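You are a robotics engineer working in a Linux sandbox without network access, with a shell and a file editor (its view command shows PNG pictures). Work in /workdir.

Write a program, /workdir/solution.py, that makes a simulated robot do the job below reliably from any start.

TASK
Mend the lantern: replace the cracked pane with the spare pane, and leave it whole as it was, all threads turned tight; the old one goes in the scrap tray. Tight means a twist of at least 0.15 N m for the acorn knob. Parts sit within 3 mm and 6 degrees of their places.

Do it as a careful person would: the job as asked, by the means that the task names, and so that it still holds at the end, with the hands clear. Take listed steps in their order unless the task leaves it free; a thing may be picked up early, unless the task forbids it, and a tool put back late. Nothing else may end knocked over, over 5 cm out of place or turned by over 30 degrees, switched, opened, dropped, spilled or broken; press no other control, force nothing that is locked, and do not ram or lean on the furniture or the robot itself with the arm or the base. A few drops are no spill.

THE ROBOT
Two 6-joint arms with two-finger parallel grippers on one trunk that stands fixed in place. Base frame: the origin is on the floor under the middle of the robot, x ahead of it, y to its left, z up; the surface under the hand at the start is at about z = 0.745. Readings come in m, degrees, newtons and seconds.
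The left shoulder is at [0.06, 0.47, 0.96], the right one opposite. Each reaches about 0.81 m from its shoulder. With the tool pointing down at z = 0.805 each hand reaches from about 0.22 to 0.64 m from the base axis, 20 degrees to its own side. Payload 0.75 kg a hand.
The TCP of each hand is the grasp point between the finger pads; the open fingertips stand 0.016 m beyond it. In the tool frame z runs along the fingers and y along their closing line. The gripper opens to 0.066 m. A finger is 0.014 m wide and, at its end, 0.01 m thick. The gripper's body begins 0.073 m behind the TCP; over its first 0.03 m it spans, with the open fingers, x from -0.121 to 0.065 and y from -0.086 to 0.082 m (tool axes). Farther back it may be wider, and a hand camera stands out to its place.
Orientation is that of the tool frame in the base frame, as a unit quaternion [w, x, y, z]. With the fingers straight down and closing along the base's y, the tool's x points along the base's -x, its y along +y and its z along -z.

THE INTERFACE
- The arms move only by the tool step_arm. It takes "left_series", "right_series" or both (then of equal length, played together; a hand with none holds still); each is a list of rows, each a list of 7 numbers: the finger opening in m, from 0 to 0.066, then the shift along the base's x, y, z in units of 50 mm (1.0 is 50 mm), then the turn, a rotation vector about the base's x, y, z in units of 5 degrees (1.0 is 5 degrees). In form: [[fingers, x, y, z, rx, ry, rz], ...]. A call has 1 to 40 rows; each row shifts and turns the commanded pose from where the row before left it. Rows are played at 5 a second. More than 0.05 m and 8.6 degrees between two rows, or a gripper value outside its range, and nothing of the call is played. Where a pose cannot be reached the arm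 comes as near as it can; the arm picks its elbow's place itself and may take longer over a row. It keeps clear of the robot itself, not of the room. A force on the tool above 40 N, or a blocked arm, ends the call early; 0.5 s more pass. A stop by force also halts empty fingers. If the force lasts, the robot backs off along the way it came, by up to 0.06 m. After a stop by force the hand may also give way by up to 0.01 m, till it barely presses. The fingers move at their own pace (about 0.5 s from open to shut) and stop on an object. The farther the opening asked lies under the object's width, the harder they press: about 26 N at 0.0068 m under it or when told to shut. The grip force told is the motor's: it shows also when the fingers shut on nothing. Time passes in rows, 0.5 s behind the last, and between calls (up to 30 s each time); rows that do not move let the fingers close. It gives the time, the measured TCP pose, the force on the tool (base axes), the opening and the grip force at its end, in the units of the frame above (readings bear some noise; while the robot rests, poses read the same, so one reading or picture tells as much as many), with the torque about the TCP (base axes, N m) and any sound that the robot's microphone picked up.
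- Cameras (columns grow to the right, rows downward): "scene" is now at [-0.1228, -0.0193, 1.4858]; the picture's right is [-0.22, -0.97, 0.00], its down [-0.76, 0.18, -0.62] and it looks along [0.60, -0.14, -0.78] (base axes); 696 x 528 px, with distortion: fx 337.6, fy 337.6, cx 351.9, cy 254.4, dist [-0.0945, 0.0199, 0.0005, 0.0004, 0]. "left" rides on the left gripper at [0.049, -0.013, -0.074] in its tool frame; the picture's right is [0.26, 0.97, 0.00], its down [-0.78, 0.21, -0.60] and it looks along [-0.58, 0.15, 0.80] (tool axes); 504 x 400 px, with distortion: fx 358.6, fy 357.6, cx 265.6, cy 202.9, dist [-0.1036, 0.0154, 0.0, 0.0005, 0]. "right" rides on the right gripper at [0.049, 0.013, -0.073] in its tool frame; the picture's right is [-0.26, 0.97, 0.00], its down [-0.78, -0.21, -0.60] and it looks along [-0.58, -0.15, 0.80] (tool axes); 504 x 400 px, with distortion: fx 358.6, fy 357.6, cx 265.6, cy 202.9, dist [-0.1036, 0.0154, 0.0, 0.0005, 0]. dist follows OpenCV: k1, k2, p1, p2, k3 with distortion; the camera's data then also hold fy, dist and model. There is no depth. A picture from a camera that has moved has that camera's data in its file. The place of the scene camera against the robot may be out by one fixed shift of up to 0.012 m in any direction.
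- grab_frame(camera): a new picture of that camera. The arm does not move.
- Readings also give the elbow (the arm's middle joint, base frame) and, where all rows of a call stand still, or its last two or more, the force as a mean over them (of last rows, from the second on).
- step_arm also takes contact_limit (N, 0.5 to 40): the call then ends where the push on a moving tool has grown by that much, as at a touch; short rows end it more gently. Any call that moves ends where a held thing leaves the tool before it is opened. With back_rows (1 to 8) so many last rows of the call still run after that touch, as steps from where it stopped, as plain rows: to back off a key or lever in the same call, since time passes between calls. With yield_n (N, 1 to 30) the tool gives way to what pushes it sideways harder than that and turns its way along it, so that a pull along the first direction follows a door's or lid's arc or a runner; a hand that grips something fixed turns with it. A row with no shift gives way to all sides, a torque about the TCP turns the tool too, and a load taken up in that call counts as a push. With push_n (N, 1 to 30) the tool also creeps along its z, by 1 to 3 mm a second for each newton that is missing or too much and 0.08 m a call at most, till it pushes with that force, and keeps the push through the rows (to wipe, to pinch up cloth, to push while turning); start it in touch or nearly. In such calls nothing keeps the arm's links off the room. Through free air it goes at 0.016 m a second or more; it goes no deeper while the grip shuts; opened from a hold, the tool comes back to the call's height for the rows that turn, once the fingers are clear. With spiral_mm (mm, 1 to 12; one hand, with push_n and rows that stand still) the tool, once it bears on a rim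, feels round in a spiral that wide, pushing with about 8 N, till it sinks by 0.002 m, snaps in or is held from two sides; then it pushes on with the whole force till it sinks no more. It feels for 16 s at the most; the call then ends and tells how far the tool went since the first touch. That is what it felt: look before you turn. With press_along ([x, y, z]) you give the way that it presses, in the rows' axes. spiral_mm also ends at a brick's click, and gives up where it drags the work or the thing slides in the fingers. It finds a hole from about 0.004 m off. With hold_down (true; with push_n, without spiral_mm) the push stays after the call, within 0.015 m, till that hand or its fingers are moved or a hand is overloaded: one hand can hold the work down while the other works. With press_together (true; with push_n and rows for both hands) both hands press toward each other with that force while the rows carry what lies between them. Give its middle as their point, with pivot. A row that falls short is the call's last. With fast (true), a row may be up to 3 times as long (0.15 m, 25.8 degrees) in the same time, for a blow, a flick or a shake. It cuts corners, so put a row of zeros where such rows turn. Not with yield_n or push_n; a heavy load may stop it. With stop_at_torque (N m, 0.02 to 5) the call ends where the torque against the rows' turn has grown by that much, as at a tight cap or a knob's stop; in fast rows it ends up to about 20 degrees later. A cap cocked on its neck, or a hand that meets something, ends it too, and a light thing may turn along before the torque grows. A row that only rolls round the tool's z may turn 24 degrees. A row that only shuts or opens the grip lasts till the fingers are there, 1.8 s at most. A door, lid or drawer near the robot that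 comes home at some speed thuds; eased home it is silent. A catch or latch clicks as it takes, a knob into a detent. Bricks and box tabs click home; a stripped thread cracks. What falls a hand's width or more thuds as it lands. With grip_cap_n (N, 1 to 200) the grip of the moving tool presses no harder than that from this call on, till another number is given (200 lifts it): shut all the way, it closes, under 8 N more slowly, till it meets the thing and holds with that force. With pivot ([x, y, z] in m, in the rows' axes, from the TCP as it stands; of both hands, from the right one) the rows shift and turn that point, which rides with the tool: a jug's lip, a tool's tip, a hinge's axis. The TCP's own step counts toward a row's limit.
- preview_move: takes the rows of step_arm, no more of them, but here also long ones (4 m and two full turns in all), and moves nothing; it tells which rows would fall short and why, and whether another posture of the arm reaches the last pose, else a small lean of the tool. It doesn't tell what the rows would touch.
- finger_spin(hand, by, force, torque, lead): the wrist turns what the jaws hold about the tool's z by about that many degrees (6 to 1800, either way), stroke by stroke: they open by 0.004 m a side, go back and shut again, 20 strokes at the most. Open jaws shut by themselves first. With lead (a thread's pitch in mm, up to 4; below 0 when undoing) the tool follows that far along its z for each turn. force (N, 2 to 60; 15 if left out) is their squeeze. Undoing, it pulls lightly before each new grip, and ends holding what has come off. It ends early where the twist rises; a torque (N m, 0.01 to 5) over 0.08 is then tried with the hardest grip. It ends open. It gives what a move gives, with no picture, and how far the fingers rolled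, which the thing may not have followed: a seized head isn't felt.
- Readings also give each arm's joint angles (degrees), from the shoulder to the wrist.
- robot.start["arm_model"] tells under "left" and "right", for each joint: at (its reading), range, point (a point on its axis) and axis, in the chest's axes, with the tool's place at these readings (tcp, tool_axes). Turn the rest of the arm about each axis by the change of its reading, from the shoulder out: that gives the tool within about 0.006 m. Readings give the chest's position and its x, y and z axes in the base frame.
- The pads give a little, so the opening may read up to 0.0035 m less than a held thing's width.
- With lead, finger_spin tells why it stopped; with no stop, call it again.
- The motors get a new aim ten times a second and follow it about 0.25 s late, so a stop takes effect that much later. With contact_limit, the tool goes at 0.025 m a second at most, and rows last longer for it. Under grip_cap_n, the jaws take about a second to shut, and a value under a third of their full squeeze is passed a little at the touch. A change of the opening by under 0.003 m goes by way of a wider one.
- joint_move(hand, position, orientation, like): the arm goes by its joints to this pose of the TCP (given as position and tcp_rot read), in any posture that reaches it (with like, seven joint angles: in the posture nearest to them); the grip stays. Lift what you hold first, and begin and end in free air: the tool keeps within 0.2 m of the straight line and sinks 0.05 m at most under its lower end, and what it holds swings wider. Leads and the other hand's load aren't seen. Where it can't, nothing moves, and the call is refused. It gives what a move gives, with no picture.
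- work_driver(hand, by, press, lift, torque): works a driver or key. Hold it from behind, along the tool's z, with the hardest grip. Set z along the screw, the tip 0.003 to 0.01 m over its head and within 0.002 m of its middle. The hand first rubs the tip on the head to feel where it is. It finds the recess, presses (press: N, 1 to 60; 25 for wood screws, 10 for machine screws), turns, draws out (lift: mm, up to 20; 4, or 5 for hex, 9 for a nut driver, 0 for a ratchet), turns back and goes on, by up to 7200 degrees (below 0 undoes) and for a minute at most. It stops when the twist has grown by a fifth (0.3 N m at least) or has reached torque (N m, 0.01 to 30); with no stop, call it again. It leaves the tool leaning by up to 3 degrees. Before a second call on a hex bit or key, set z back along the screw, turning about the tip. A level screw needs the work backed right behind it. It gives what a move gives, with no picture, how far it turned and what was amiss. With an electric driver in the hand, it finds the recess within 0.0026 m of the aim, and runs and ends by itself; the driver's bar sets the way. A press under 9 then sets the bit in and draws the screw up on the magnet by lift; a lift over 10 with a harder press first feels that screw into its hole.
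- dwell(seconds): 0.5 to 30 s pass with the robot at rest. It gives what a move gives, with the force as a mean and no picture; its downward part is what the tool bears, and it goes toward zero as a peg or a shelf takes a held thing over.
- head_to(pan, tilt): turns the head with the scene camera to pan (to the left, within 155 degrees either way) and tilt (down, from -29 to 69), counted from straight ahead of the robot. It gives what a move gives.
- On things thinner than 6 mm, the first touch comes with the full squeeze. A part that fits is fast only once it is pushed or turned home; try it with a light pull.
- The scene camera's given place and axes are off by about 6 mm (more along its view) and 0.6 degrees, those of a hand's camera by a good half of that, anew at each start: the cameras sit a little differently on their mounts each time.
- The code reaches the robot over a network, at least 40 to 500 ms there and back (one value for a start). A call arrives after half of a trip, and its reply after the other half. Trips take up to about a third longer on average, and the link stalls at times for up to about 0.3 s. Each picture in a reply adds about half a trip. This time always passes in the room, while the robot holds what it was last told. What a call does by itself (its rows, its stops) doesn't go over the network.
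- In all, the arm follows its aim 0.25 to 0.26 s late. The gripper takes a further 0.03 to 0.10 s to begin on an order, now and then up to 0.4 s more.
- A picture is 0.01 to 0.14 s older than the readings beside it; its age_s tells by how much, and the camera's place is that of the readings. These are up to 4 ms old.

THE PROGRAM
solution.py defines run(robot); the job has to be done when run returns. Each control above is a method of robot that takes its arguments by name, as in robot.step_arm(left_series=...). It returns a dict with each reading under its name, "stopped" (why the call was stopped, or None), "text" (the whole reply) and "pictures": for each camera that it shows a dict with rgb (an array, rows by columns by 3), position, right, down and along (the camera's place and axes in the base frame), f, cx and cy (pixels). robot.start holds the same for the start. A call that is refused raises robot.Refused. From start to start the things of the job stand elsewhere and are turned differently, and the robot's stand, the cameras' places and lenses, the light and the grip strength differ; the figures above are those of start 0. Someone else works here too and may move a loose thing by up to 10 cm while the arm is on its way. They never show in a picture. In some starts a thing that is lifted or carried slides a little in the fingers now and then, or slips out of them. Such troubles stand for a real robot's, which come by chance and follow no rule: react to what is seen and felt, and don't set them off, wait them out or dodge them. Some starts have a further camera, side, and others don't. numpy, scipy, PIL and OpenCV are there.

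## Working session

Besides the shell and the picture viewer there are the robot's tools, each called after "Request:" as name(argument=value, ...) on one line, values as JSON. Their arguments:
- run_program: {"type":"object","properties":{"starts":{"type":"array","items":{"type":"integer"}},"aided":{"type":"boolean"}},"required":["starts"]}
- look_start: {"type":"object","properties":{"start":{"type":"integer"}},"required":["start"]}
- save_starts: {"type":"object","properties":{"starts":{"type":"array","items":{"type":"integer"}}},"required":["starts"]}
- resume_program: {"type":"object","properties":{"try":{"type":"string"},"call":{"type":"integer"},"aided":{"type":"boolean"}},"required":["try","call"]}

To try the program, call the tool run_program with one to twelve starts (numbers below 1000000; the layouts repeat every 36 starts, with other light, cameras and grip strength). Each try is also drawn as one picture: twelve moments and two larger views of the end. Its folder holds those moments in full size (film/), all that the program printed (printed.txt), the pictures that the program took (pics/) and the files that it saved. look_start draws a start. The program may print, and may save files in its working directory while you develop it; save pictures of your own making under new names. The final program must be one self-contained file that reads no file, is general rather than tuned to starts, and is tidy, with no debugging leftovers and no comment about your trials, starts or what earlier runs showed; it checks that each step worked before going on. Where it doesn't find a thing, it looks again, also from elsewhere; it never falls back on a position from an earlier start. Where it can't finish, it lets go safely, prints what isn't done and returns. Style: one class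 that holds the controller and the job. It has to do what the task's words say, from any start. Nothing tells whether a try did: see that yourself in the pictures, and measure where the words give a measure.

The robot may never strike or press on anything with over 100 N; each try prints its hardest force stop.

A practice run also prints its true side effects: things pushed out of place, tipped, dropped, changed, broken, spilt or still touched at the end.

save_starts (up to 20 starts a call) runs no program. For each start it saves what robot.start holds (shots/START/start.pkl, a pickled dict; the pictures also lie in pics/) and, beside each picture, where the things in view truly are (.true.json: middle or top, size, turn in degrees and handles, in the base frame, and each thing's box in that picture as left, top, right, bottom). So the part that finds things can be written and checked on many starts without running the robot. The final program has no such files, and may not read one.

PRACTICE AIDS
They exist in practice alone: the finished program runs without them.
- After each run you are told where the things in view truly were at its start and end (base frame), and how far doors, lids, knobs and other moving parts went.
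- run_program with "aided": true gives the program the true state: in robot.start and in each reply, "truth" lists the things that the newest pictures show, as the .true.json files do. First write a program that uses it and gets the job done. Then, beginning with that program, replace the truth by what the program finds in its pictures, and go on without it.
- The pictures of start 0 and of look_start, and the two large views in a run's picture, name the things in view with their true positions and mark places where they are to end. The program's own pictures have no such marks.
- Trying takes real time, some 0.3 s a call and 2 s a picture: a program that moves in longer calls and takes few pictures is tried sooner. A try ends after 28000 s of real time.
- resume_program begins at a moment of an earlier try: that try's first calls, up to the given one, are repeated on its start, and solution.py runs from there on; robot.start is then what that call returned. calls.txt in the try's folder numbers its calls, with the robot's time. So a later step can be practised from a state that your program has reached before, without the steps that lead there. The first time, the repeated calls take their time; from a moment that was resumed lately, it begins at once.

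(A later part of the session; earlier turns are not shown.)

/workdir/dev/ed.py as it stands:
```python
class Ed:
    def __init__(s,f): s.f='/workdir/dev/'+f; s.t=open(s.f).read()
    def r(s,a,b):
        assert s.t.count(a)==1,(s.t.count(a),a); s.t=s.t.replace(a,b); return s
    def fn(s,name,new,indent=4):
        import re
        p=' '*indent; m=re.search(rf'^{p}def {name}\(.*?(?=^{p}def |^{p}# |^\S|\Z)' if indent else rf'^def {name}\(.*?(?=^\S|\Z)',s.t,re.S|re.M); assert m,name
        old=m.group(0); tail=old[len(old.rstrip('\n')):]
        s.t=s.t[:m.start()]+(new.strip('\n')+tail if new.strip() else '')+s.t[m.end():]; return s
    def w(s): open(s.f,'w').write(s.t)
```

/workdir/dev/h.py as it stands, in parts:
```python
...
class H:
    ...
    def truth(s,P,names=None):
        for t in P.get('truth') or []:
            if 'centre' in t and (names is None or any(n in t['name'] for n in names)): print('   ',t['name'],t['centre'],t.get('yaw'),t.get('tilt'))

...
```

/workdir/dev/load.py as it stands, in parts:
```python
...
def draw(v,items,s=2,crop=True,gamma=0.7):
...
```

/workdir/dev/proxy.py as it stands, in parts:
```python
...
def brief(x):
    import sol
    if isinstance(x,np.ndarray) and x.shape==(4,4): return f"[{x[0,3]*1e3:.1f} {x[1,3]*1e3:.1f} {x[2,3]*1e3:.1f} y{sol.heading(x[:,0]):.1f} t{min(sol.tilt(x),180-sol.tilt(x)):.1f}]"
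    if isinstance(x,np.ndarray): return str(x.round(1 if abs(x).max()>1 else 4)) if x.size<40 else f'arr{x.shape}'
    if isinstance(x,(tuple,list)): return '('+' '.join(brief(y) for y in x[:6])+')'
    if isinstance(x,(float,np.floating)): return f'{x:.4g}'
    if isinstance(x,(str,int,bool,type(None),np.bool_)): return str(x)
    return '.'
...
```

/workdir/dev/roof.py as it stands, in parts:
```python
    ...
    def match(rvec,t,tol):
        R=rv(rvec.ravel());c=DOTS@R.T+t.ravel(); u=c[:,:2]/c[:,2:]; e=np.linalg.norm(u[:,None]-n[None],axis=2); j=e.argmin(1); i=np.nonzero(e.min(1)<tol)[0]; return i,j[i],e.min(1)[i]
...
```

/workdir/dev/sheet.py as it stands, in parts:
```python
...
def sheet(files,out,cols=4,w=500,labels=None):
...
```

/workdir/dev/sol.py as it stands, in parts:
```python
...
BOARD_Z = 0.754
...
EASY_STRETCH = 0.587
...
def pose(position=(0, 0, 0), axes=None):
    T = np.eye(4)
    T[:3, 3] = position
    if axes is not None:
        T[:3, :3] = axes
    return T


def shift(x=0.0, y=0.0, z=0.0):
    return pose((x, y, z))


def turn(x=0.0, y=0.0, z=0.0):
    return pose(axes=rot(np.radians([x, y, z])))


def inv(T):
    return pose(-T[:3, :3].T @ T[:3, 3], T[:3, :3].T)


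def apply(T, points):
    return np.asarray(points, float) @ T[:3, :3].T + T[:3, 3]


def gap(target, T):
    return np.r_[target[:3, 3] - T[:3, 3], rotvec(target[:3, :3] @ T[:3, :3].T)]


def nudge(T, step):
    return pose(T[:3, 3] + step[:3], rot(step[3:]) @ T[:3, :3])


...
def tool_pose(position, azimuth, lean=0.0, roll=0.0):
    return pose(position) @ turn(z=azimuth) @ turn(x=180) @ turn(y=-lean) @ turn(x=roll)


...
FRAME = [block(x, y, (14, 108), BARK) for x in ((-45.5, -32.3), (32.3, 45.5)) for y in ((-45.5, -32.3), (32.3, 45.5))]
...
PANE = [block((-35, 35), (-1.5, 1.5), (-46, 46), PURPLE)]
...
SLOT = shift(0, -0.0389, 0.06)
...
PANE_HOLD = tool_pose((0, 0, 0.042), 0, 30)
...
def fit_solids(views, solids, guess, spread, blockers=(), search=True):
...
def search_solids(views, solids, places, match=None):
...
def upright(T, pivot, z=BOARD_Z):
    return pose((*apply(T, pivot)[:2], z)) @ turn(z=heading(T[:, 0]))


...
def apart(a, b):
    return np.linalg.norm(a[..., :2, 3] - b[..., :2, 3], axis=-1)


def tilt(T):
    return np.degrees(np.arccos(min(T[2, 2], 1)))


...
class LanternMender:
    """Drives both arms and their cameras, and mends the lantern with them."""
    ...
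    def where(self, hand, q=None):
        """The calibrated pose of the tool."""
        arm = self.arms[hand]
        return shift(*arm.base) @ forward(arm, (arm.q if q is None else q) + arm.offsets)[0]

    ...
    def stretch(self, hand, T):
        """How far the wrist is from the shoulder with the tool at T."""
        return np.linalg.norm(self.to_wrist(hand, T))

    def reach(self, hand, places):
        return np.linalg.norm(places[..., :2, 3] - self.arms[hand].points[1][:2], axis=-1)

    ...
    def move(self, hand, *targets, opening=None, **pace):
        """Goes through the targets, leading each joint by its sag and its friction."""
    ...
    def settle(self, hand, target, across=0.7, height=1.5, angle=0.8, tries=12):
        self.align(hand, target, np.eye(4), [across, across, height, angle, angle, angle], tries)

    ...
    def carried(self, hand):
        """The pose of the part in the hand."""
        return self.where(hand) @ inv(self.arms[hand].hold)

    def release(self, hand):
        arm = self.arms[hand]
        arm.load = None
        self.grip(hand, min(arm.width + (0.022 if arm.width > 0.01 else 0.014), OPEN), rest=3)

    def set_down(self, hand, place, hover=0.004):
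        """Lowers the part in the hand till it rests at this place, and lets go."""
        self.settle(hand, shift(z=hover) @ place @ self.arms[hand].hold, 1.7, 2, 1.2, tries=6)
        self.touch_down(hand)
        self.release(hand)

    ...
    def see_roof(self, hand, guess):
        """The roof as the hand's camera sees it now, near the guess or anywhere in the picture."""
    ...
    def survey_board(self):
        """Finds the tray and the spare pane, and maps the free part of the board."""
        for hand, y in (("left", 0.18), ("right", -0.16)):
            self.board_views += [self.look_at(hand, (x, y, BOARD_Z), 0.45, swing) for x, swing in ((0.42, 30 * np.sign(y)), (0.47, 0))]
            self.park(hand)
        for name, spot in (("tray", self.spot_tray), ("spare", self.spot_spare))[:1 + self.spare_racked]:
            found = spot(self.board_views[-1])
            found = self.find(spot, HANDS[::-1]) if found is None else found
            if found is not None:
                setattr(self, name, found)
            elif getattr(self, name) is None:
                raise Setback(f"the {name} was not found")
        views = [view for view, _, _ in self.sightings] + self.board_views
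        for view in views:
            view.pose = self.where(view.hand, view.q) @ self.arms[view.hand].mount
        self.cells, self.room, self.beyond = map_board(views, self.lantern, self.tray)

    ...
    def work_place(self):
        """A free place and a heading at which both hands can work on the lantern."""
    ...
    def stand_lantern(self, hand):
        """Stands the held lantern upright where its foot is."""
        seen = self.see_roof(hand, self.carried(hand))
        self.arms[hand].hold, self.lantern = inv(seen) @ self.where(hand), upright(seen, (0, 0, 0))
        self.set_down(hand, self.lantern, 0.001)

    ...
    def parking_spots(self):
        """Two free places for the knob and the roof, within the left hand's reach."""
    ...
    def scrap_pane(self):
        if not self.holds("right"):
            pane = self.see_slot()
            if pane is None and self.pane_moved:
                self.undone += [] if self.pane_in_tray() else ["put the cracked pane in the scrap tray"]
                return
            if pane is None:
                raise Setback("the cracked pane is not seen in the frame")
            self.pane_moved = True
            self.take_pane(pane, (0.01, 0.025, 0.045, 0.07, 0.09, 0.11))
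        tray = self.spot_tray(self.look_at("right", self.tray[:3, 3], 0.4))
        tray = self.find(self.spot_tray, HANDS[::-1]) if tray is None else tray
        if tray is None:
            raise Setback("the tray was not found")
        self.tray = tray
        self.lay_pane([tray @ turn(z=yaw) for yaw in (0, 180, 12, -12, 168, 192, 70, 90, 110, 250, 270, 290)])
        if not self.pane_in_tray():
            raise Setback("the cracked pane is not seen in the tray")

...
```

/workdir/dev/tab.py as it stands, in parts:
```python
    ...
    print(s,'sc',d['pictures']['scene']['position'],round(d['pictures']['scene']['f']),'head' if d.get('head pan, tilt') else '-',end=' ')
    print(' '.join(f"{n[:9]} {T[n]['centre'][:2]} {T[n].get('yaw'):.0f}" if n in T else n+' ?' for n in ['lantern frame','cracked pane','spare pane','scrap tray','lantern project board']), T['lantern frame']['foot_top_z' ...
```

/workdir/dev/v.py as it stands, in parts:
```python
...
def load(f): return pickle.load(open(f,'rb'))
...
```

```bash
cd /workdir/dev; cat > e.py <<'E'
from ed import Ed
e=Ed('cls.py')
e.r('''        strain = np.maximum(self.reach("left", self.cells) - 0.545, self.reach("right", self.cells) - 0.635)
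''','''        left, right = self.reach("left", self.cells) - 0.545, self.reach("right", self.cells) - 0.635
        strain = np.maximum(left, right).clip(-0.015) + 10 * (left - 0.012).clip(0) + 10 * (right - 0.065).clip(0)
''')
e.r('''cost = strain.clip(-0.015) + 5 * (strain - 0.012).clip(0) + 5 * (0.085 - self.room).clip(0) + 2 * squeeze''','''cost = strain + 2 * (0.085 - self.room).clip(0) + 5 * (0.075 - self.room).clip(0) + 2 * squeeze''')
e.r('''        self.move(hand, lift @ place @ arm.hold, speed=0.012, spin=4)
''','''        halfway = nudge(self.lantern, gap(place, self.lantern) / 2)
        halfway[:3, 3] = self.cells[(self.room.clip(0, 0.075) - 0.3 * apart(self.cells, halfway)).argmax(), :3, 3]
        self.move(hand, lift @ halfway @ arm.hold, lift @ place @ arm.hold, speed=0.012, spin=4)
''')
e.fn('stand_lantern','''    def stand_lantern(self, hand, seen):
        """Stands the held lantern upright where its foot is seen, and lets go."""
        self.lantern = upright(seen, (0, 0, 0))
        self.settle(hand, shift(z=-0.001) @ self.lantern @ inv(seen) @ self.where(hand), 2, 2, 1.5, tries=4)
        self.release(hand)''')
e.r('''        self.stand_lantern(hand)
''','''        self.stand_lantern(hand, self.see_roof(hand, self.carried(hand)))
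''')
e.r('''self.set_down(hand, upright(self.carried(hand), (0, 0, 0)), 0.001)''','''self.stand_lantern(hand, self.carried(hand))''')
e.r('''    def set_down(self, hand, place, hover=0.004):''','''    def set_down(self, hand, place):''')
e.r('''shift(z=hover) @ place''','''shift(z=0.004) @ place''')
e.r('''    def take_pane(self, pane, rises):''','''    def pane_hold(self):
        """A hold on a pane's top edge, leaning as far as the arm needs to draw the pane out of the frame."""
        holds = [tool_pose((0, 0, 0.042), 0, lean) for lean in range(30, 46, 3)]
        return next((hold for hold in holds if self.stretch("right", self.lantern @ SLOT @ shift(z=0.12) @ hold) < EASY_STRETCH), holds[-1])

    def take_pane(self, pane, rises):''')
e.r('''"right", pane @ PANE_HOLD''','''"right", pane @ self.pane_hold()''')
e.r('''shift(z=z) @ PANE_HOLD''','''shift(z=z) @ self.pane_hold()''')
e.w()
Ed('top.py').r('''PANE_HOLD = tool_pose((0, 0, 0.042), 0, 30)
''','').w()
E
python3 e.py && ./mk; cat > t36.py <<'E'
from sol import *; from load import *; from maps import truth
n,S=pickle.load(open('/workdir/runs/040_start30/state_bring_lantern_41.pkl','rb')); j=LanternMender.__new__(LanternMender); j.__dict__.update(S)
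P=j.cells[:,:3,3]
def T_(t): return pose((*t['centre'][:2],BOARD_Z))@turn(z=t['yaw'])
def rep(s):
    H=j.lantern; W=j.lantern=j.work_place(); i=apart(j.cells,W).argmin(); k,r=j.parking_spots()
    print(s,(H[:2,3]*1e3).round(),(W[:2,3]*1e3).round(),f"room {j.room[i]:.3f} L {j.reach('left',W):.3f} R {j.reach('right',W):.3f} lean {180-tilt(j.pane_hold()):.0f} park",(k[:2,3]*1e3).round(),(r[:2,3]*1e3).round(),f"{j.room[apart(j.cells,k).argmin()]:.3f} {j.room[apart(j.cells,r).argmin()]:.3f} {apart(k,W):.3f} {apart(r,W):.3f}")
rep('real30')
for s in range(36):
    T=truth(s); B=T_(T['lantern project board']); tr=T_(T['scrap tray']); j.lantern=T_(T['lantern frame']); j.spare=shift(z=0.046)@T_(T['spare pane'])
    b=apply(inv(B),P); board=(abs(b[:,:2])<[.29,.16]).all(1); free=board&(abs(apply(inv(tr),P)[:,:2])>[.075,.0625]).any(1)&~((b[:,0]>0.07)&(b[:,1]>0.02))
    j.room=0.005*cv2.distanceTransform(free.reshape(-1,180).astype(np.uint8),cv2.DIST_L2,5).ravel(); j.beyond=P[~(abs(b[:,:2])<[.32,.19]).all(1),:2][::7]
    rep(s)
E
python3 t36.py
```

```text
real30 [528. 156.] [470.  95.] room 0.078 L 0.556 R 0.698 lean 45 park [400. 260.] [555. 240.] 0.045 0.070 0.179 0.168
0 [479. 105.] [430.  55.] room 0.085 L 0.556 R 0.642 lean 30 park [395. 240.] [530. 230.] 0.059 0.082 0.188 0.202
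1 [412.  39.] [390.  55.] room 0.120 L 0.530 R 0.620 lean 30 park [315. 230.] [510. 195.] 0.050 0.078 0.190 0.184
2 [434.  81.] [340.   0.] room 0.085 L 0.547 R 0.547 lean 30 park [315. 175.] [470. 130.] 0.050 0.085 0.177 0.184
3 [470.  67.] [390.  55.] room 0.124 L 0.530 R 0.620 lean 30 park [315. 235.] [475. 220.] 0.065 0.085 0.195 0.186
4 [458.  58.] [395.  25.] room 0.085 L 0.557 R 0.598 lean 30 park [375. 200.] [505. 160.] 0.045 0.075 0.176 0.174
5 [400.  58.] [395.  55.] room 0.084 L 0.533 R 0.623 lean 30 park [385. 240.] [515. 205.] 0.055 0.080 0.185 0.192
6 [387.  32.] [380.  50.] room 0.085 L 0.528 R 0.611 lean 30 park [350. 240.] [505. 210.] 0.060 0.095 0.192 0.203
7 [430.  29.] [430.  55.] room 0.085 L 0.556 R 0.642 lean 30 park [390. 235.] [525. 210.] 0.054 0.087 0.184 0.182
8 [419.  20.] [370.  10.] room 0.085 L 0.555 R 0.571 lean 30 park [325. 170.] [480. 145.] 0.035 0.065 0.166 0.174
9 [411.   6.] [380.  45.] room 0.085 L 0.532 R 0.606 lean 30 park [330. 210.] [500. 180.] 0.045 0.085 0.172 0.181
10 [402. 143.] [355.  75.] room 0.105 L 0.493 R 0.620 lean 30 park [310. 265.] [480. 230.] 0.060 0.095 0.195 0.199
11 [357.  31.] [340.  20.] room 0.105 L 0.530 R 0.564 lean 30 park [280. 185.] [465. 160.] 0.050 0.080 0.176 0.188
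12 [347.  11.] [340.  20.] room 0.085 L 0.530 R 0.564 lean 30 park [340. 235.] [490. 200.] 0.075 0.099 0.215 0.234
13 [431.  54.] [395.  30.] room 0.085 L 0.553 R 0.602 lean 30 park [360. 210.] [505. 175.] 0.045 0.075 0.183 0.182
14 [419.  78.] [375.  15.] room 0.080 L 0.553 R 0.578 lean 30 park [345. 190.] [490. 160.] 0.045 0.075 0.178 0.185
15 [434.  69.] [390.  55.] room 0.140 L 0.530 R 0.620 lean 30 park [325. 230.] [495. 210.] 0.060 0.075 0.187 0.187
16 [484. 137.] [390.  55.] room 0.085 L 0.530 R 0.620 lean 30 park [375. 240.] [510. 215.] 0.060 0.085 0.186 0.200
17 [527. 117.] [380.  25.] room 0.085 L 0.548 R 0.589 lean 30 park [325. 190.] [495. 165.] 0.041 0.080 0.174 0.181
18 [445.  92.] [370.  15.] room 0.088 L 0.551 R 0.576 lean 30 park [340. 190.] [490. 155.] 0.045 0.085 0.178 0.184
19 [374. 109.] [375.  50.] room 0.121 L 0.525 R 0.608 lean 30 park [300. 220.] [490. 190.] 0.055 0.080 0.186 0.181
20 [428.  70.] [380.  50.] room 0.100 L 0.528 R 0.611 lean 30 park [330. 225.] [505. 195.] 0.050 0.080 0.182 0.191
21 [416.  96.] [380.  60.] room 0.120 L 0.520 R 0.619 lean 30 park [325. 235.] [510. 190.] 0.052 0.083 0.183 0.184
22 [358.  68.] [360.  70.] room 0.115 L 0.500 R 0.618 lean 30 park [305. 245.] [475. 225.] 0.059 0.085 0.183 0.193
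23 [434. 129.] [380.  60.] room 0.124 L 0.520 R 0.619 lean 30 park [305. 245.] [480. 225.] 0.065 0.085 0.200 0.193
24 [384.  58.] [385.  55.] room 0.131 L 0.527 R 0.617 lean 30 park [310. 235.] [475. 220.] 0.060 0.080 0.195 0.188
25 [ 358. -122.] [340. -10.] room 0.085 L 0.556 R 0.538 lean 30 park [295. 150.] [450. 120.] 0.035 0.065 0.166 0.170
26 [452. 100.] [425.  55.] room 0.086 L 0.553 R 0.639 lean 30 park [400. 235.] [530. 205.] 0.055 0.081 0.182 0.183
27 [467.  61.] [385.  45.] room 0.085 L 0.535 R 0.609 lean 30 park [345. 215.] [500. 190.] 0.045 0.080 0.175 0.185
28 [429.  72.] [375.  45.] room 0.130 L 0.529 R 0.604 lean 30 park [300. 210.] [485. 190.] 0.055 0.080 0.181 0.182
29 [446.  74.] [330. -10.] room 0.085 L 0.551 R 0.533 lean 30 park [300. 165.] [455. 130.] 0.045 0.085 0.178 0.188
30 [526. 151.] [435.  95.] room 0.077 L 0.530 R 0.678 lean 39 park [405. 260.] [540. 235.] 0.040 0.065 0.168 0.175
31 [455.  79.] [395.  55.] room 0.085 L 0.533 R 0.623 lean 30 park [395. 230.] [520. 190.] 0.045 0.075 0.175 0.184
32 [435.  92.] [380.  50.] room 0.100 L 0.528 R 0.611 lean 30 park [330. 225.] [505. 195.] 0.050 0.080 0.182 0.191
33 [507. 106.] [375.  40.] room 0.085 L 0.533 R 0.599 lean 30 park [345. 210.] [505. 170.] 0.040 0.075 0.173 0.184
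34 [417.  99.] [395.  45.] room 0.085 L 0.541 R 0.614 lean 30 park [370. 220.] [515. 185.] 0.050 0.075 0.177 0.184
35 [360.  -1.] [340.   5.] room 0.085 L 0.543 R 0.551 lean 30 park [290. 175.] [470. 140.] 0.044 0.085 0.177 0.187
```

Request:
run_program(starts=[66,7,8,9,10,11], aided=true)

```text
start 66: the program ran to its end; ended at 1026 s after 607 calls; force stops 0; side effects: none; picture: runs/041_start66/film.png
truly, at the start (base frame, m): lantern frame middle [0.526, 0.151, 0.838], turned -56.0 degrees; spare pane middle [0.554, -0.105, 0.8], turned -90.0 degrees; blue pane middle [0.504, 0.183, 0.814], turned -146.0 degrees; toadstool roof middle [0.526, 0.151, 0.887], turned -56.0 degrees; acorn knob middle [0.526, 0.151, 0.928], turned -56.0 degrees; cracked pane middle [0.493, 0.129, 0.814], turned -56.0 degrees; scrap tray top [0.436, -0.075, 0.758], turned -55.0 degrees; scrap tray middle [0.436, -0.075, 0.763], turned -55.0 degrees; lantern project board middle [0.517, 0.01, 0.756], turned -90.0 degrees; folded green t-shirt middle [0.507, 0.455, 0.776], turned -89.0 degrees; folded green t-shirt middle [0.517, 0.459, 0.755], turned -91.0 degrees
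truly, at the end (base frame, m): lantern frame middle [0.428, 0.086, 0.838], turned -121.0 degrees; spare pane middle [0.394, 0.106, 0.814], turned -122.0 degrees; yellow pane middle [0.408, 0.053, 0.814], turned -31.0 degrees; green pane middle [0.461, 0.067, 0.814], turned 59.0 degrees; blue pane middle [0.448, 0.12, 0.814], turned 149.0 degrees; candle sleeve middle [0.428, 0.086, 0.798], turned -121.0 degrees; toadstool roof middle [0.533, 0.24, 0.779], turned -121.0 degrees; acorn knob middle [0.407, 0.261, 0.77], turned 127.0 degrees; cracked pane middle [0.42, -0.082, 0.759], turned -131.0 degrees; scrap tray top [0.435, -0.079, 0.758], turned -56.0 degrees; folded green t-shirt middle [0.507, 0.455, 0.776], turned -89.0 degrees; folded green t-shirt middle [0.517, 0.459, 0.755], turned -91.0 degrees; purple t-shirt middle [0.531, -0.488, 0.783]; laundry tray middle [0.527, -0.48, 0.772], turned -90.0 degrees; scrap tray middle [0.435, -0.079, 0.763], turned -56.0 degrees; sign letter a middle [0.387, 0.647, 0.751], turned -70.0 degrees

start 7: the program ran to its end; ended at 444 s after 274 calls; force stops 0; side effects: none; picture: runs/041_start7/film.png
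truly, at the start (base frame, m): lantern frame middle [0.43, 0.029, 0.838], turned -56.0 degrees; spare pane middle [0.556, -0.107, 0.8], turned -86.0 degrees; yellow pane middle [0.452, -0.003, 0.814], turned 34.0 degrees; green pane middle [0.463, 0.051, 0.814], turned 124.0 degrees; blue pane middle [0.408, 0.061, 0.814], turned -146.0 degrees; toadstool roof middle [0.43, 0.029, 0.887], turned -56.0 degrees; acorn knob middle [0.43, 0.029, 0.928], turned -56.0 degrees; cracked pane middle [0.398, 0.007, 0.814], turned -56.0 degrees; scrap tray top [0.44, -0.181, 0.758], turned -86.0 degrees; scrap tray middle [0.44, -0.181, 0.763], turned -86.0 degrees; lantern project board middle [0.511, 0.004, 0.756], turned -86.0 degrees; purple t-shirt middle [0.531, -0.488, 0.783]; laundry tray middle [0.527, -0.48, 0.772], turned -90.0 degrees
truly, at the end (base frame, m): lantern frame middle [0.423, 0.058, 0.838], turned -122.0 degrees; spare pane middle [0.556, -0.107, 0.8], turned -86.0 degrees; yellow pane middle [0.402, 0.025, 0.814], turned -32.0 degrees; green pane middle [0.456, 0.038, 0.814], turned 58.0 degrees; blue pane middle [0.443, 0.092, 0.814], turned 148.0 degrees; candle sleeve middle [0.423, 0.058, 0.798], turned -122.0 degrees; toadstool roof middle [0.523, 0.214, 0.779], turned -122.0 degrees; acorn knob middle [0.376, 0.243, 0.77], turned 138.0 degrees; cracked pane middle [0.415, -0.212, 0.759], turned -95.0 degrees; scrap tray top [0.427, -0.204, 0.758], turned -92.0 degrees; scrap tray middle [0.427, -0.204, 0.763], turned -92.0 degrees; lantern project board middle [0.511, 0.005, 0.756], turned -86.0 degrees; laundry tray middle [0.527, -0.48, 0.772], turned -90.0 degrees; purple t-shirt middle [0.531, -0.488, 0.783]; lantern leaflet middle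 [0.819, -0.255, 0.878], turned -93.0 degrees; folded green t-shirt middle [0.507, 0.455, 0.776], turned -89.0 degrees

start 8: the program ran to its end; ended at 1135 s after 761 calls; force stops 0; side effects: none; picture: runs/041_start8/film.png
truly, at the start (base frame, m): lantern frame middle [0.419, 0.02, 0.838], turned -108.0 degrees; spare pane middle [0.491, -0.198, 0.8], turned -88.0 degrees; yellow pane middle [0.406, -0.017, 0.814], turned -18.0 degrees; blue pane middle [0.431, 0.057, 0.814], turned 162.0 degrees; toadstool roof middle [0.419, 0.02, 0.887], turned -108.0 degrees; acorn knob middle [0.419, 0.02, 0.928], turned -108.0 degrees; cracked pane middle [0.382, 0.032, 0.814], turned -108.0 degrees; scrap tray top [0.372, -0.268, 0.758], turned -88.0 degrees; scrap tray middle [0.372, -0.268, 0.763], turned -88.0 degrees; lantern project board middle [0.45, -0.085, 0.756], turned -88.0 degrees; folded green t-shirt middle [0.457, 0.355, 0.776], turned -89.0 degrees; folded green t-shirt middle [0.467, 0.359, 0.755], turned -91.0 degrees
truly, at the end (base frame, m): lantern frame middle [0.425, 0.024, 0.838], turned -111.0 degrees; spare pane middle [0.388, 0.039, 0.814], turned -111.0 degrees; blue pane middle [0.439, 0.061, 0.814], turned 159.0 degrees; toadstool roof middle [0.425, 0.025, 0.887], turned -110.0 degrees; acorn knob middle [0.425, 0.024, 0.928], turned 77.0 degrees; cracked pane middle [0.354, -0.278, 0.759], turned 170.0 degrees; scrap tray top [0.37, -0.267, 0.758], turned -88.0 degrees; scrap tray middle [0.37, -0.267, 0.763], turned -88.0 degrees; folded green t-shirt middle [0.457, 0.355, 0.776], turned -89.0 degrees; folded green t-shirt middle [0.467, 0.359, 0.755], turned -91.0 degrees; sign letter a middle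 [0.337, 0.547, 0.751], turned -70.0 degrees; half moon middle [0.422, 0.553, 0.751], turned -65.0 degrees; lantern project board middle [0.449, -0.084, 0.756], turned -88.0 degrees; purple t-shirt middle [0.481, -0.588, 0.783]; laundry tray middle [0.477, -0.58, 0.772], turned -90.0 degrees; sign letter i middle [0.512, 0.58, 0.751], turned -55.0 degrees

start 9: the program ran to its end; ended at 1068 s after 548 calls; force stops 0; side effects: none; picture: runs/041_start9/film.png
truly, at the start (base frame, m): lantern frame middle [0.411, 0.006, 0.838], turned -120.0 degrees; spare pane middle [0.502, -0.144, 0.8], turned -87.0 degrees; yellow pane middle [0.391, -0.027, 0.814], turned -30.0 degrees; blue pane middle [0.43, 0.04, 0.814], turned 150.0 degrees; toadstool roof middle [0.411, 0.006, 0.887], turned -120.0 degrees; acorn knob middle [0.411, 0.006, 0.928], turned -120.0 degrees; cracked pane middle [0.377, 0.026, 0.814], turned -120.0 degrees; scrap tray top [0.384, -0.216, 0.758], turned -87.0 degrees; scrap tray middle [0.384, -0.216, 0.763], turned -87.0 degrees; lantern project board middle [0.46, -0.031, 0.756], turned -87.0 degrees; folded green t-shirt middle [0.457, 0.405, 0.776], turned -89.0 degrees; folded green t-shirt middle [0.467, 0.41, 0.755], turned -91.0 degrees
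truly, at the end (base frame, m): lantern frame middle [0.409, 0.003, 0.838], turned -123.0 degrees; spare pane middle [0.376, 0.024, 0.814], turned -123.0 degrees; blue pane middle [0.43, 0.036, 0.814], turned 147.0 degrees; toadstool roof middle [0.409, 0.003, 0.887], turned -122.0 degrees; acorn knob middle [0.409, 0.003, 0.928], turned -154.0 degrees; cracked pane middle [0.375, -0.232, 0.759], turned -96.0 degrees; scrap tray top [0.383, -0.216, 0.758], turned -87.0 degrees; scrap tray middle [0.383, -0.216, 0.763], turned -87.0 degrees; folded green t-shirt middle [0.457, 0.405, 0.776], turned -89.0 degrees; folded green t-shirt middle [0.467, 0.41, 0.755], turned -91.0 degrees; purple t-shirt middle [0.481, -0.538, 0.783]; laundry tray middle [0.477, -0.53, 0.772], turned -90.0 degrees; sign letter a middle [0.337, 0.597, 0.751], turned -70.0 degrees; half moon middle [0.422, 0.603, 0.751], turned -65.0 degrees; lantern project board middle [0.459, -0.031, 0.756], turned -87.0 degrees

start 10: the program ran to its end; ended at 937 s after 544 calls; force stops 0; side effects: none; picture: runs/041_start10/film.png
truly, at the start (base frame, m): lantern frame middle [0.402, 0.143, 0.838], turned -96.0 degrees; spare pane middle [0.452, -0.08, 0.8], turned -90.0 degrees; yellow pane middle [0.398, 0.104, 0.814], turned -6.0 degrees; blue pane middle [0.406, 0.182, 0.814], turned 174.0 degrees; toadstool roof middle [0.402, 0.143, 0.887], turned -96.0 degrees; acorn knob middle [0.402, 0.143, 0.928], turned -96.0 degrees; cracked pane middle [0.363, 0.147, 0.814], turned -96.0 degrees; scrap tray top [0.33, -0.146, 0.758], turned -90.0 degrees; scrap tray middle [0.33, -0.146, 0.763], turned -90.0 degrees; lantern project board middle [0.414, 0.035, 0.756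], turned -90.0 degrees; folded green t-shirt middle [0.407, 0.455, 0.776], turned -89.0 degrees; folded green t-shirt middle [0.417, 0.459, 0.755], turned -91.0 degrees
truly, at the end (base frame, m): lantern frame middle [0.401, 0.147, 0.838], turned -97.0 degrees; spare pane middle [0.363, 0.152, 0.814], turned -98.0 degrees; yellow pane middle [0.396, 0.108, 0.814], turned -7.0 degrees; blue pane middle [0.406, 0.185, 0.814], turned 173.0 degrees; toadstool roof middle [0.401, 0.146, 0.887], turned -96.0 degrees; acorn knob middle [0.401, 0.147, 0.928], turned 142.0 degrees; cracked pane middle [0.319, -0.163, 0.759], turned -173.0 degrees; scrap tray top [0.328, -0.146, 0.758], turned -90.0 degrees; folded green t-shirt middle [0.407, 0.455, 0.776], turned -89.0 degrees; purple t-shirt middle [0.431, -0.488, 0.783]; folded green t-shirt middle [0.417, 0.459, 0.755], turned -91.0 degrees; scrap tray middle [0.328, -0.146, 0.763], turned -90.0 degrees; laundry tray middle [0.427, -0.48, 0.772], turned -90.0 degrees; sign letter a middle [0.287, 0.647, 0.751], turned -70.0 degrees; lantern project board middle [0.413, 0.035, 0.756], turned -90.0 degrees; half moon middle [0.372, 0.653, 0.751], turned -65.0 degrees

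start 11: the program ran to its end; ended at 1050 s after 677 calls; force stops 0; side effects: none; picture: runs/041_start11/film.png
truly, at the start (base frame, m): lantern frame middle [0.357, 0.031, 0.838], turned -51.0 degrees; spare pane middle [0.44, -0.167, 0.8], turned -88.0 degrees; green pane middle [0.387, 0.056, 0.814], turned 129.0 degrees; blue pane middle [0.332, 0.062, 0.814], turned -141.0 degrees; toadstool roof middle [0.357, 0.031, 0.887], turned -51.0 degrees; acorn knob middle [0.357, 0.031, 0.928], turned -51.0 degrees; cracked pane middle [0.326, 0.007, 0.814], turned -51.0 degrees; scrap tray top [0.32, -0.236, 0.758], turned -88.0 degrees; scrap tray middle [0.32, -0.236, 0.763], turned -88.0 degrees; lantern project board middle [0.4, -0.054, 0.756], turned -88.0 degrees; folded green t-shirt middle [0.407, 0.405, 0.776], turned -89.0 degrees; folded green t-shirt middle [0.417, 0.409, 0.755], turned -91.0 degrees; lantern leaflet middle [0.712, -0.273, 0.878], turned -94.0 degrees
truly, at the end (base frame, m): lantern frame middle [0.362, 0.034, 0.838], turned -58.0 degrees; spare pane middle [0.33, 0.013, 0.814], turned -58.0 degrees; green pane middle [0.395, 0.054, 0.814], turned 122.0 degrees; blue pane middle [0.341, 0.067, 0.814], turned -148.0 degrees; toadstool roof middle [0.362, 0.034, 0.887], turned -57.0 degrees; acorn knob middle [0.362, 0.034, 0.928], turned 129.0 degrees; cracked pane middle [0.308, -0.256, 0.759], turned -91.0 degrees; scrap tray top [0.319, -0.237, 0.758], turned -88.0 degrees; scrap tray middle [0.319, -0.237, 0.763], turned -88.0 degrees; folded green t-shirt middle [0.407, 0.405, 0.776], turned -89.0 degrees; purple t-shirt middle [0.431, -0.538, 0.783]; laundry tray middle [0.427, -0.53, 0.772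], turned -90.0 degrees; lantern project board middle [0.4, -0.053, 0.756], turned -88.0 degrees
```

```bash
cd /workdir/dev; cat > sm <<'E'
#!/bin/bash
# usage: sm RUNPREFIX... : setbacks and one line of step lengths
for p in "$@"; do for d in /workdir/runs/$p*/; do echo "--- $(basename $d) $(grep '^==' $d/trace.txt | awk '{printf "%s%s ", substr($2,1,1) substr($2,index($2,"_")+1,3), $3}')"; grep '^!!\|^Not done\|^The lantern\|enter_slot = F\|left the tool\|thud\|crack \|heard\|Traceback\|Error' $d/trace.txt | grep -v TRUE | cut -c1-200; done; done
E
./sm 041
```

```text
--- 041_start10 ssur#0-41 blan#41-73 rkno#73-180 rroo#180-216 span#216-261 fpan#261-349 froo#349-405 fkno#405-526 rlan#526-544 
The lantern is mended.
--- 041_start11 ssur#0-48 blan#48-85 rkno#85-210 rroo#210-240 span#240-287 fpan#287-414 froo#414-467 fkno#467-656 rlan#656-677 
  > enter_slot = False
The lantern is mended.
--- 041_start66 ssur#0-44 blan#44-76 rkno#76-180 rroo#180-214 span#214-257 tsto#435-477 tsto#489-537 tsto#549-589 lgo#595-607 
  > enter_slot = False
  > enter_slot = False
  > enter_slot = False
!! fit_pane #429 Setback('the spare pane is not in the frame') @ fit_pane
!! fit_pane #483 Setback('the spare pane is not where it was') @ take_spare < fit_pane
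!! fit_pane #543 Setback('the spare pane is not where it was') @ take_spare < fit_pane
!! fit_pane #595 Setback('the spare pane is not where it was') @ take_spare < fit_pane
Not done: slide the spare pane in; put the roof back on; screw the knob on tight; put the lantern back where it stood
--- 041_start7 ssur#0-42 blan#42-76 rkno#76-195 rroo#195-225 
!! scrap_pane #259 Setback('the arm cannot go that way') @ move < travel < look_at < pane_in_tray < g < scrap_pane
!! withdraw #262 Setback('the arm cannot go that way') @ move < withdraw
!! withdraw #265 Setback('the arm cannot go that way') @ move < withdraw
!! withdraw #268 Setback('the arm cannot go that way') @ move < withdraw
!! withdraw #271 Setback('the arm cannot go that way') @ move < withdraw
!! let_go #271 Setback('the arm cannot go that way') @ move < withdraw < g < let_go
!! withdraw #274 Setback('the arm cannot go that way') @ move < withdraw
Not done: put the cracked pane in the scrap tray; slide the spare pane in; put the roof back on; screw the knob on tight; put the lantern back where it stood
--- 041_start8 ssur#0-41 blan#41-77 rkno#77-190 rroo#190-217 span#217-264 fpan#264-353 tsto#536-555 froo#555-558 fkno#558-740 rlan#740-761 
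!! fit_roof #530 Setback('the roof does not sit square on the frame') @ fit_roof
The lantern is mended.
--- 041_start9 ssur#0-41 tsto#68-84 blan#84-98 rkno#98-196 rroo#196-226 span#226-270 fpan#270-358 froo#358-408 fkno#408-526 rlan#526-548 
!! bring_lantern #60 Setback('the roof is not where it was') @ see_roof < carry_lantern < bring_lantern
The lantern is mended.
```

```bash
cd /workdir/dev; cat > rg <<'E'
#!/usr/bin/env python3
# usage: rg run first last [width] : trace between call numbers
import sys,glob,re
d=sorted(glob.glob(f'/workdir/runs/{sys.argv[1]}*'))[0]; a,b=int(sys.argv[2]),int(sys.argv[3]); w=int(sys.argv[4]) if len(sys.argv)>4 else 130; n=0
for l in open(d+'/trace.txt'):
    m=re.match(r'#(\d+) ',l)
    if m: n=int(m.group(1))
    if a<=n<=b and 'TRUE' not in l and 'STATE' not in l: print(re.sub(r'^(#\d+) [\d.]+ ',r'\1 ',l.rstrip())[:w])
E
chmod +x rg; ./rg 041_start7 244 262; ./tt 041_start7 244 262 cracked scrap; python3 t35.py 041_start7 right 248 260
```

```text
#244 R 13 p=318.4 -79.1 1041.2 F=2 4 -0 Tz=0.04 w=1.5 gf=30
#245 pic right
#246 R 19 p=457.3 -178.3 867.0 F=0 0 2 Tz=0.07 w=1.5 gf=30
#247 R 3 p=454.5 -178.6 818.5 F=-5 -3 5 Tz=0.12 w=1.5 gf=30
#248 R 4 p=454.3 -183.6 811.9 F=8 4 4 Tz=-0.02 w=2.4 gf=30
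#249 R 4 p=454.0 -189.2 804.0 F=7 4 3 Tz=-0.02 w=3.6 gf=30
#250 R 4 p=453.8 -193.2 799.3 F=6 3 4 Tz=-0.06 w=4.0 gf=30
#251 R 4 p=453.4 -197.4 793.5 F=8 4 4 Tz=-0.04 w=4.9 gf=30
#252 R 4 p=453.7 -201.5 789.3 F=7 4 4 Tz=0.04 w=5.6 gf=30
#253 R 4 p=453.3 -205.9 783.0 F=9 4 3 Tz=-0.03 w=6.2 gf=30
#254 R 4 p=453.4 -209.7 778.6 F=0 1 3 Tz=-0.14 w=7.1 gf=30
#255 R 4 p=452.9 -213.2 774.6 F=-1 1 3 Tz=-0.18 w=7.3 gf=30
#256 R 4 p=452.6 -213.4 774.9 F=3 0 2 Tz=0.03 w=7.3 gf=30
#257 R 3 p=452.7 -212.4 777.6 F=8 1 4 Tz=0.08 w=20.9 gf=0
#258 R 2 p=452.9 -211.4 780.4 F=-6 -2 6 Tz=-0.07 w=29.3 gf=0
#259 R 8 p=475.8 -224.4 803.7 F=-10 -3 2 Tz=-0.12 w=29.7 gf=0
  ! pane_in_tray: Setback('the arm cannot go that way')
!! scrap_pane #259 Setback('the arm cannot go that way') @ move < travel < look_at < pane_in_tray < g < scrap_pane
scrap pane: the arm cannot go that way
#260 L 2 p=301.4 333.3 1043.0 F=1 -1 0 Tz=-0.02 w=66.1 gf=0
#261 L 4 p=303.2 331.4 1037.1 F=-4 1 -2 Tz=0.02 w=66.1 gf=0
#262 L joint_movehand=left p=301.6 332.2 1050.6 F=-3 0 -3 Tz=-0.03 w=66.1 gf=0
!! withdraw #262 Setback('the arm cannot go that way') @ move < withdraw
scrap pane: the arm cannot go that way
244 step pane [299, -92, 997] y-143.0 t26 | tray [439, -181, 763] y-86.0 t0
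246 step pane [427, -179, 839] y-89.0 t45 | tray [439, -181, 763] y-86.0 t0
247 step pane [423, -179, 791] y-89.0 t47 | tray [439, -181, 763] y-86.0 t0
248 step pane [421, -185, 787] y-89.0 t52 | tray [439, -181, 763] y-86.0 t0
249 step pane [417, -191, 782] y-89.0 t59 | tray [435, -185, 763] y-87.0 t0
250 step pane [415, -194, 780] y-90.0 t63 | tray [432, -189, 763] y-87.0 t0
251 step pane [413, -198, 776] y-91.0 t68 | tray [428, -192, 763] y-89.0 t0
252 step pane [412, -202, 774] y-92.0 t71 | tray [426, -196, 763] y-89.0 t0
253 step pane [410, -205, 770] y-93.0 t76 | tray [424, -200, 763] y-91.0 t0
254 step pane [410, -209, 768] y-94.0 t79 | tray [422, -202, 763] y-91.0 t0
255 step pane [408, -212, 765] y-95.0 t82 | tray [421, -204, 763] y-92.0 t0
256 step pane [408, -212, 765] y-95.0 t82 | tray [420, -204, 763] y-92.0 t0
257 step pane [411, -211, 764] y-95.0 t84 | tray [423, -204, 763] y-92.0 t0
258 step pane [414, -211, 764] y-95.0 t84 | tray [427, -203, 763] y-92.0 t0
259 step pane [415, -212, 759] y-95.0 t90 | tray [427, -204, 763] y-92.0 t0
248 4 q [ 22.4  60.1  51.8  35.7 100.8 -62.1] lag [-0.1  0.5 -0.2 -0.9 -0.2 -1.1] F [8. 4. 4.] tau [-0.2  1.8  1.6 -0.2 -0.4 -0.2] z 812 
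249 4 q [ 22.4  60.2  52.6  33.8 100.  -61.7] lag [ 0.   0.5 -0.6 -1.   0.1 -0.4] F [7. 4. 3.] tau [-0.3  1.2  1.2 -0.3 -0.4 -0.1] z 804 
250 4 q [ 22.5  60.   53.2  32.2  99.3 -61.2] lag [-0.1  0.6 -0.4 -1.2 -0.1 -0.5] F [6. 3. 4.] tau [-0.4  2.   1.5 -0.4 -0.4 -0. ] z 799 
251 4 q [ 22.6  60.1  53.7  30.6  98.8 -60.7] lag [-0.1  0.4 -0.2 -1.1 -0.3 -0.5] F [8. 4. 4.] tau [-0.6  2.2  1.8 -0.4 -0.5 -0.1] z 794 
252 4 q [ 22.7  60.   54.1  29.   98.2 -60.3] lag [-0.1  0.6 -0.2 -0.9 -0.2 -0.5] F [7. 4. 4.] tau [-0.3  2.1  1.7 -0.3 -0.5 -0. ] z 789 
253 4 q [ 22.7  60.1  54.8  27.5  97.3 -59.7] lag [-0.1  0.5 -0.5 -0.8  0.1 -0.6] F [9. 4. 3.] tau [-0.1  1.4  1.5 -0.3 -0.5 -0.1] z 783 
254 4 q [ 22.9  60.1  55.3  26.   96.7 -58.8] lag [-0.1  0.5 -0.2 -0.8 -0.2 -0.9] F [0. 1. 3.] tau [-0.4  1.7  0.8 -0.3 -0.2 -0.1] z 779 
255 4 q [ 23.   60.   55.8  24.8  96.1 -58.3] lag [-0.1  0.5 -0.3 -1.  -0.3 -0.5] F [-1.  1.  3.] tau [-0.4  1.7  0.6 -0.3 -0.1 -0.1] z 775 
256 4 q [ 22.9  60.   55.9  24.8  96.2 -58.1] lag [ 0.   0.1 -0.1  0.  -0.  -0.2] F [3. 0. 2.] tau [ 0.6  1.2  0.9 -0.1 -0.1  0. ] z 775 
257 3 q [ 22.9  59.7  56.1  25.3  96.2 -58.2] lag [ 0.1  0.4 -0.3 -0.5 -0.1 -0. ] F [8. 1. 4.] tau [ 1.   2.5  2.1  0.1 -0.1 -0. ] z 778 
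258 2 q [ 22.9  59.4  56.   25.3  96.4 -58.1] lag [ 0.   0.6 -0.2 -0.6 -0.2 -0.1] F [-6. -2.  6.] tau [-0.4  3.3  1.  -0.   0.2  0. ] z 780 
259 8 q [ 21.   61.5  46.8  24.4 103.8 -56.1] lag [-0.1  1.2 -1.3 -0.2  0.5  0.4] F [-10.  -3.   2.] tau [-0.2  1.2 -0.3 -0.1  0.2 -0. ] z 804 
```

View /workdir/runs/041_start7/film.png

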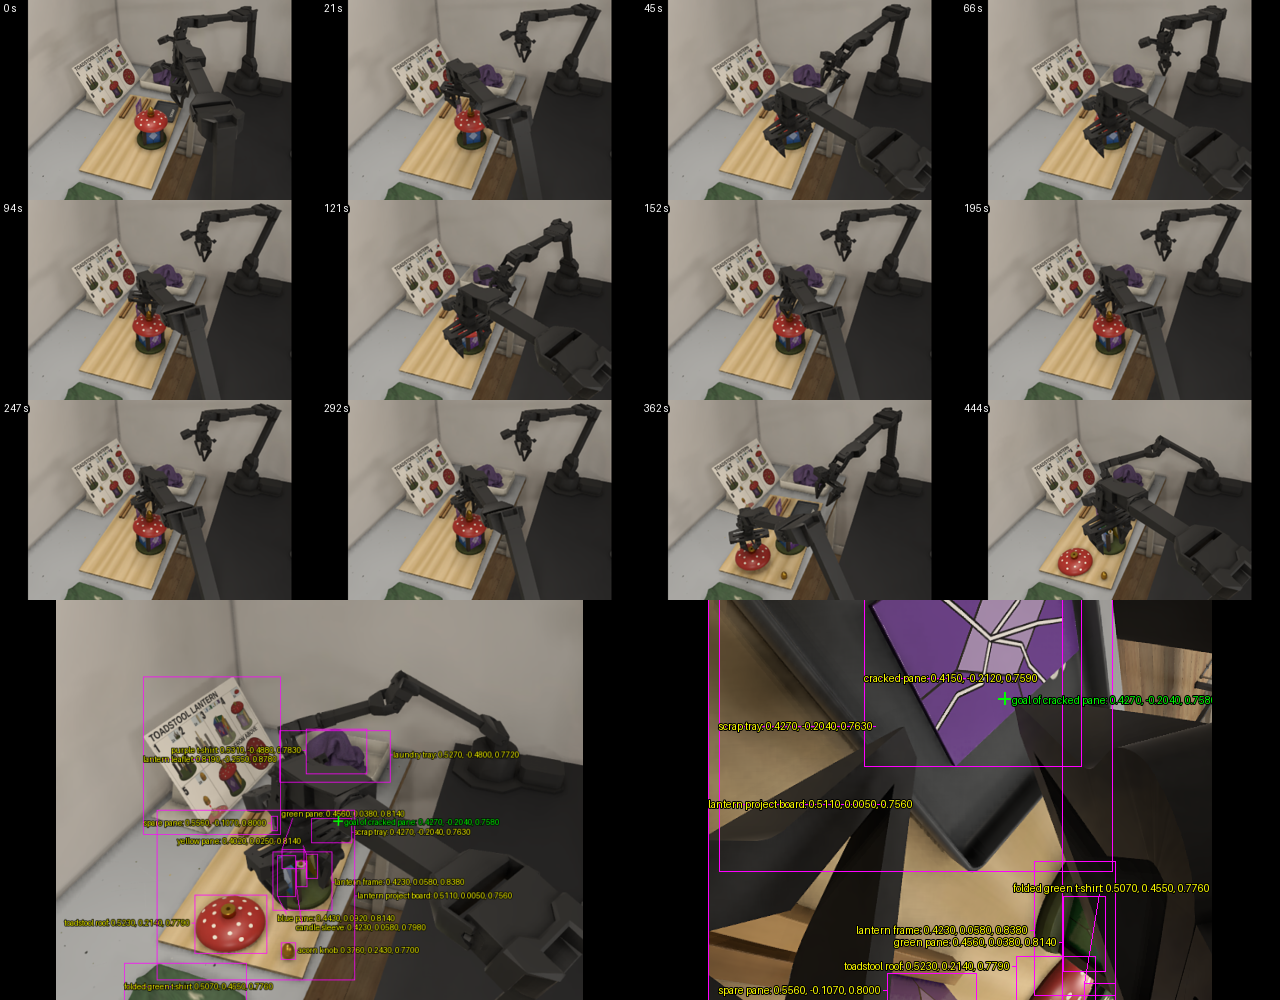

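```bash
cd /workdir/dev; python3 - <<'E'
import pickle,numpy as np,sol
n,d=pickle.load(open('/workdir/runs/041_start66/state_fit_pane_257.pkl','rb'))
print(np.degrees(d['arms']['right'].limits).round().tolist())
E
grep -n 'enter_slot\|see_slot' ../runs/041_start66/trace.txt | cut -c1-100; grep 'pic' ../runs/041_start66/trace.txt | awk '{printf "%s%s ",$1,substr($3,1,1)}' | tr ' ' '\n' | awk -F'[#lrs]' '$2>255 && $2<432' | tr '\n' ' '; echo; ./tt 041_start66 280 429 frame spare | awk 'NR%4==0' | cut -c1-100
```

```text
[[-175.0, 175.0], [-104.0, 70.0], [2.0, 178.0], [-175.0, 175.0], [-105.0, 126.0], [-175.0, 175.0]]
249:  > see_slot = [401.7 112.0 817.2 y-120.6 t0.4]
360:  > enter_slot = False
384:  > enter_slot = False
410:  > enter_slot = False
439:  > enter_slot = True
469:  > see_slot = None
#257r #259r #261r #263r #281l #283l #290l #292l #316l #318l #322l #324l #328l #330l #339l #341l #345l #347l #352l #354l #362l #364l #370l #372l #378l #380l #398l #400l #427r #429r 
286 step frame [433, 89, 838] y-121.0 t0 | pane [399, 112, 923] y-120.0 t5
290 grab frame [433, 89, 838] y-121.0 t0 | pane [400, 111, 915] y-120.0 t5
295 step frame [433, 89, 838] y-121.0 t0 | pane [401, 111, 912] y-122.0 t5
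300 step frame [433, 89, 838] y-121.0 t0 | pane [402, 112, 912] y-122.0 t5
308 step frame [433, 89, 838] y-121.0 t0 | pane [402, 113, 910] y-122.0 t5
312 step frame [433, 89, 838] y-121.0 t0 | pane [402, 113, 913] y-122.0 t5
319 step frame [433, 89, 838] y-121.0 t0 | pane [402, 112, 912] y-122.0 t5
325 step frame [433, 89, 838] y-121.0 t0 | pane [402, 113, 919] y-122.0 t4
331 step frame [433, 89, 838] y-121.0 t0 | pane [401, 112, 913] y-122.0 t5
336 step frame [433, 89, 838] y-121.0 t0 | pane [402, 113, 912] y-122.0 t4
343 step frame [433, 89, 838] y-121.0 t0 | pane [401, 113, 917] y-122.0 t4
351 step frame [433, 89, 838] y-121.0 t0 | pane [401, 112, 915] y-122.0 t4
358 step frame [433, 89, 838] y-121.0 t0 | pane [401, 112, 911] y-122.0 t4
367 step frame [433, 89, 838] y-121.0 t0 | pane [401, 111, 916] y-122.0 t4
373 step frame [433, 89, 838] y-121.0 t0 | pane [401, 113, 921] y-122.0 t4
382 step frame [433, 89, 838] y-121.0 t0 | pane [401, 112, 916] y-122.0 t4
386 step frame [433, 89, 838] y-121.0 t0 | pane [399, 112, 912] y-122.0 t4
391 step frame [432, 90, 838] y-122.0 t0 | pane [401, 113, 905] y-122.0 t4
396 step frame [432, 90, 838] y-122.0 t0 | pane [401, 113, 902] y-122.0 t4
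404 step frame [432, 91, 838] y-123.0 t0 | pane [399, 111, 889] y-123.0 t1
408 step frame [430, 91, 838] y-122.0 t0 | pane [398, 112, 851] y-122.0 t1
413 step frame [430, 90, 838] y-122.0 t0 | pane [397, 110, 828] y-122.0 t0
417 step frame [429, 89, 838] y-121.0 t0 | pane [396, 109, 817] y-122.0 t0
421 step frame [428, 86, 838] y-121.0 t0 | pane [394, 106, 814] y-122.0 t0
```

```bash
cd /workdir/dev; cat > t37.py <<'E'
from sol import *; from load import *; from sheet import sheet; from proxy import brief
d='/workdir/runs/041_start66/'
def tp(v,n): 
    t=[t for t in v.truth if n in t['name'] and 'centre' in t]
    return t and t[0]
n,S=pickle.load(open(d+'state_fit_pane_257.pkl','rb')); L=S['lantern']; print(brief(L))
ims=[]
for f in('c427_right','c429_right'):
    v=load(d+f+'.pkl'); fr,q=fit_solids([v],FRAME,L,[3,3,1,.5,.5,3]); print(f,brief(fr),q)
    guess,sc=search_solids([v],PANE,np.array([fr@SLOT@shift(z=r) for r in np.arange(0,0.09,0.003)]))
    for T in(fr@SLOT,guess):
        p,q=fit_solids([v],PANE,T,[0.3,0.3,3,0.3,1,0.3],[(FRAME,fr)]); print('  ',brief(p),q,sc)
    ims.append(draw(v,[(FRAME,fr),(PANE,fr@SLOT)]))
for f in('c316_left','c318_left','c339_left','c341_left'):
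    ims.append(d+f+'.png')
sheet(ims,'a.png',3,500)
E
python3 t37.py
```

```text
[435.0 92.0 756.0 y-120.5 t0.4]
c427_right [428.7 90.6 756.4 y-119.9 t0.1] 0.6377118644067796
   [395.1 110.0 818.9 y-119.9 t0.2] 0.4222222222222222 0.3181270658969879
   [395.1 110.0 818.9 y-119.9 t0.2] 0.4222222222222222 0.3181270658969879
c429_right [428.8 89.2 755.8 y-119.8 t0.5] 0.6277533039647577
   [395.3 109.0 816.0 y-119.9 t0.5] 0.09523809523809523 0.059618860483169556
   [395.5 109.2 854.9 y-119.8 t0.5] 0.11320754716981132 0.059618860483169556
```

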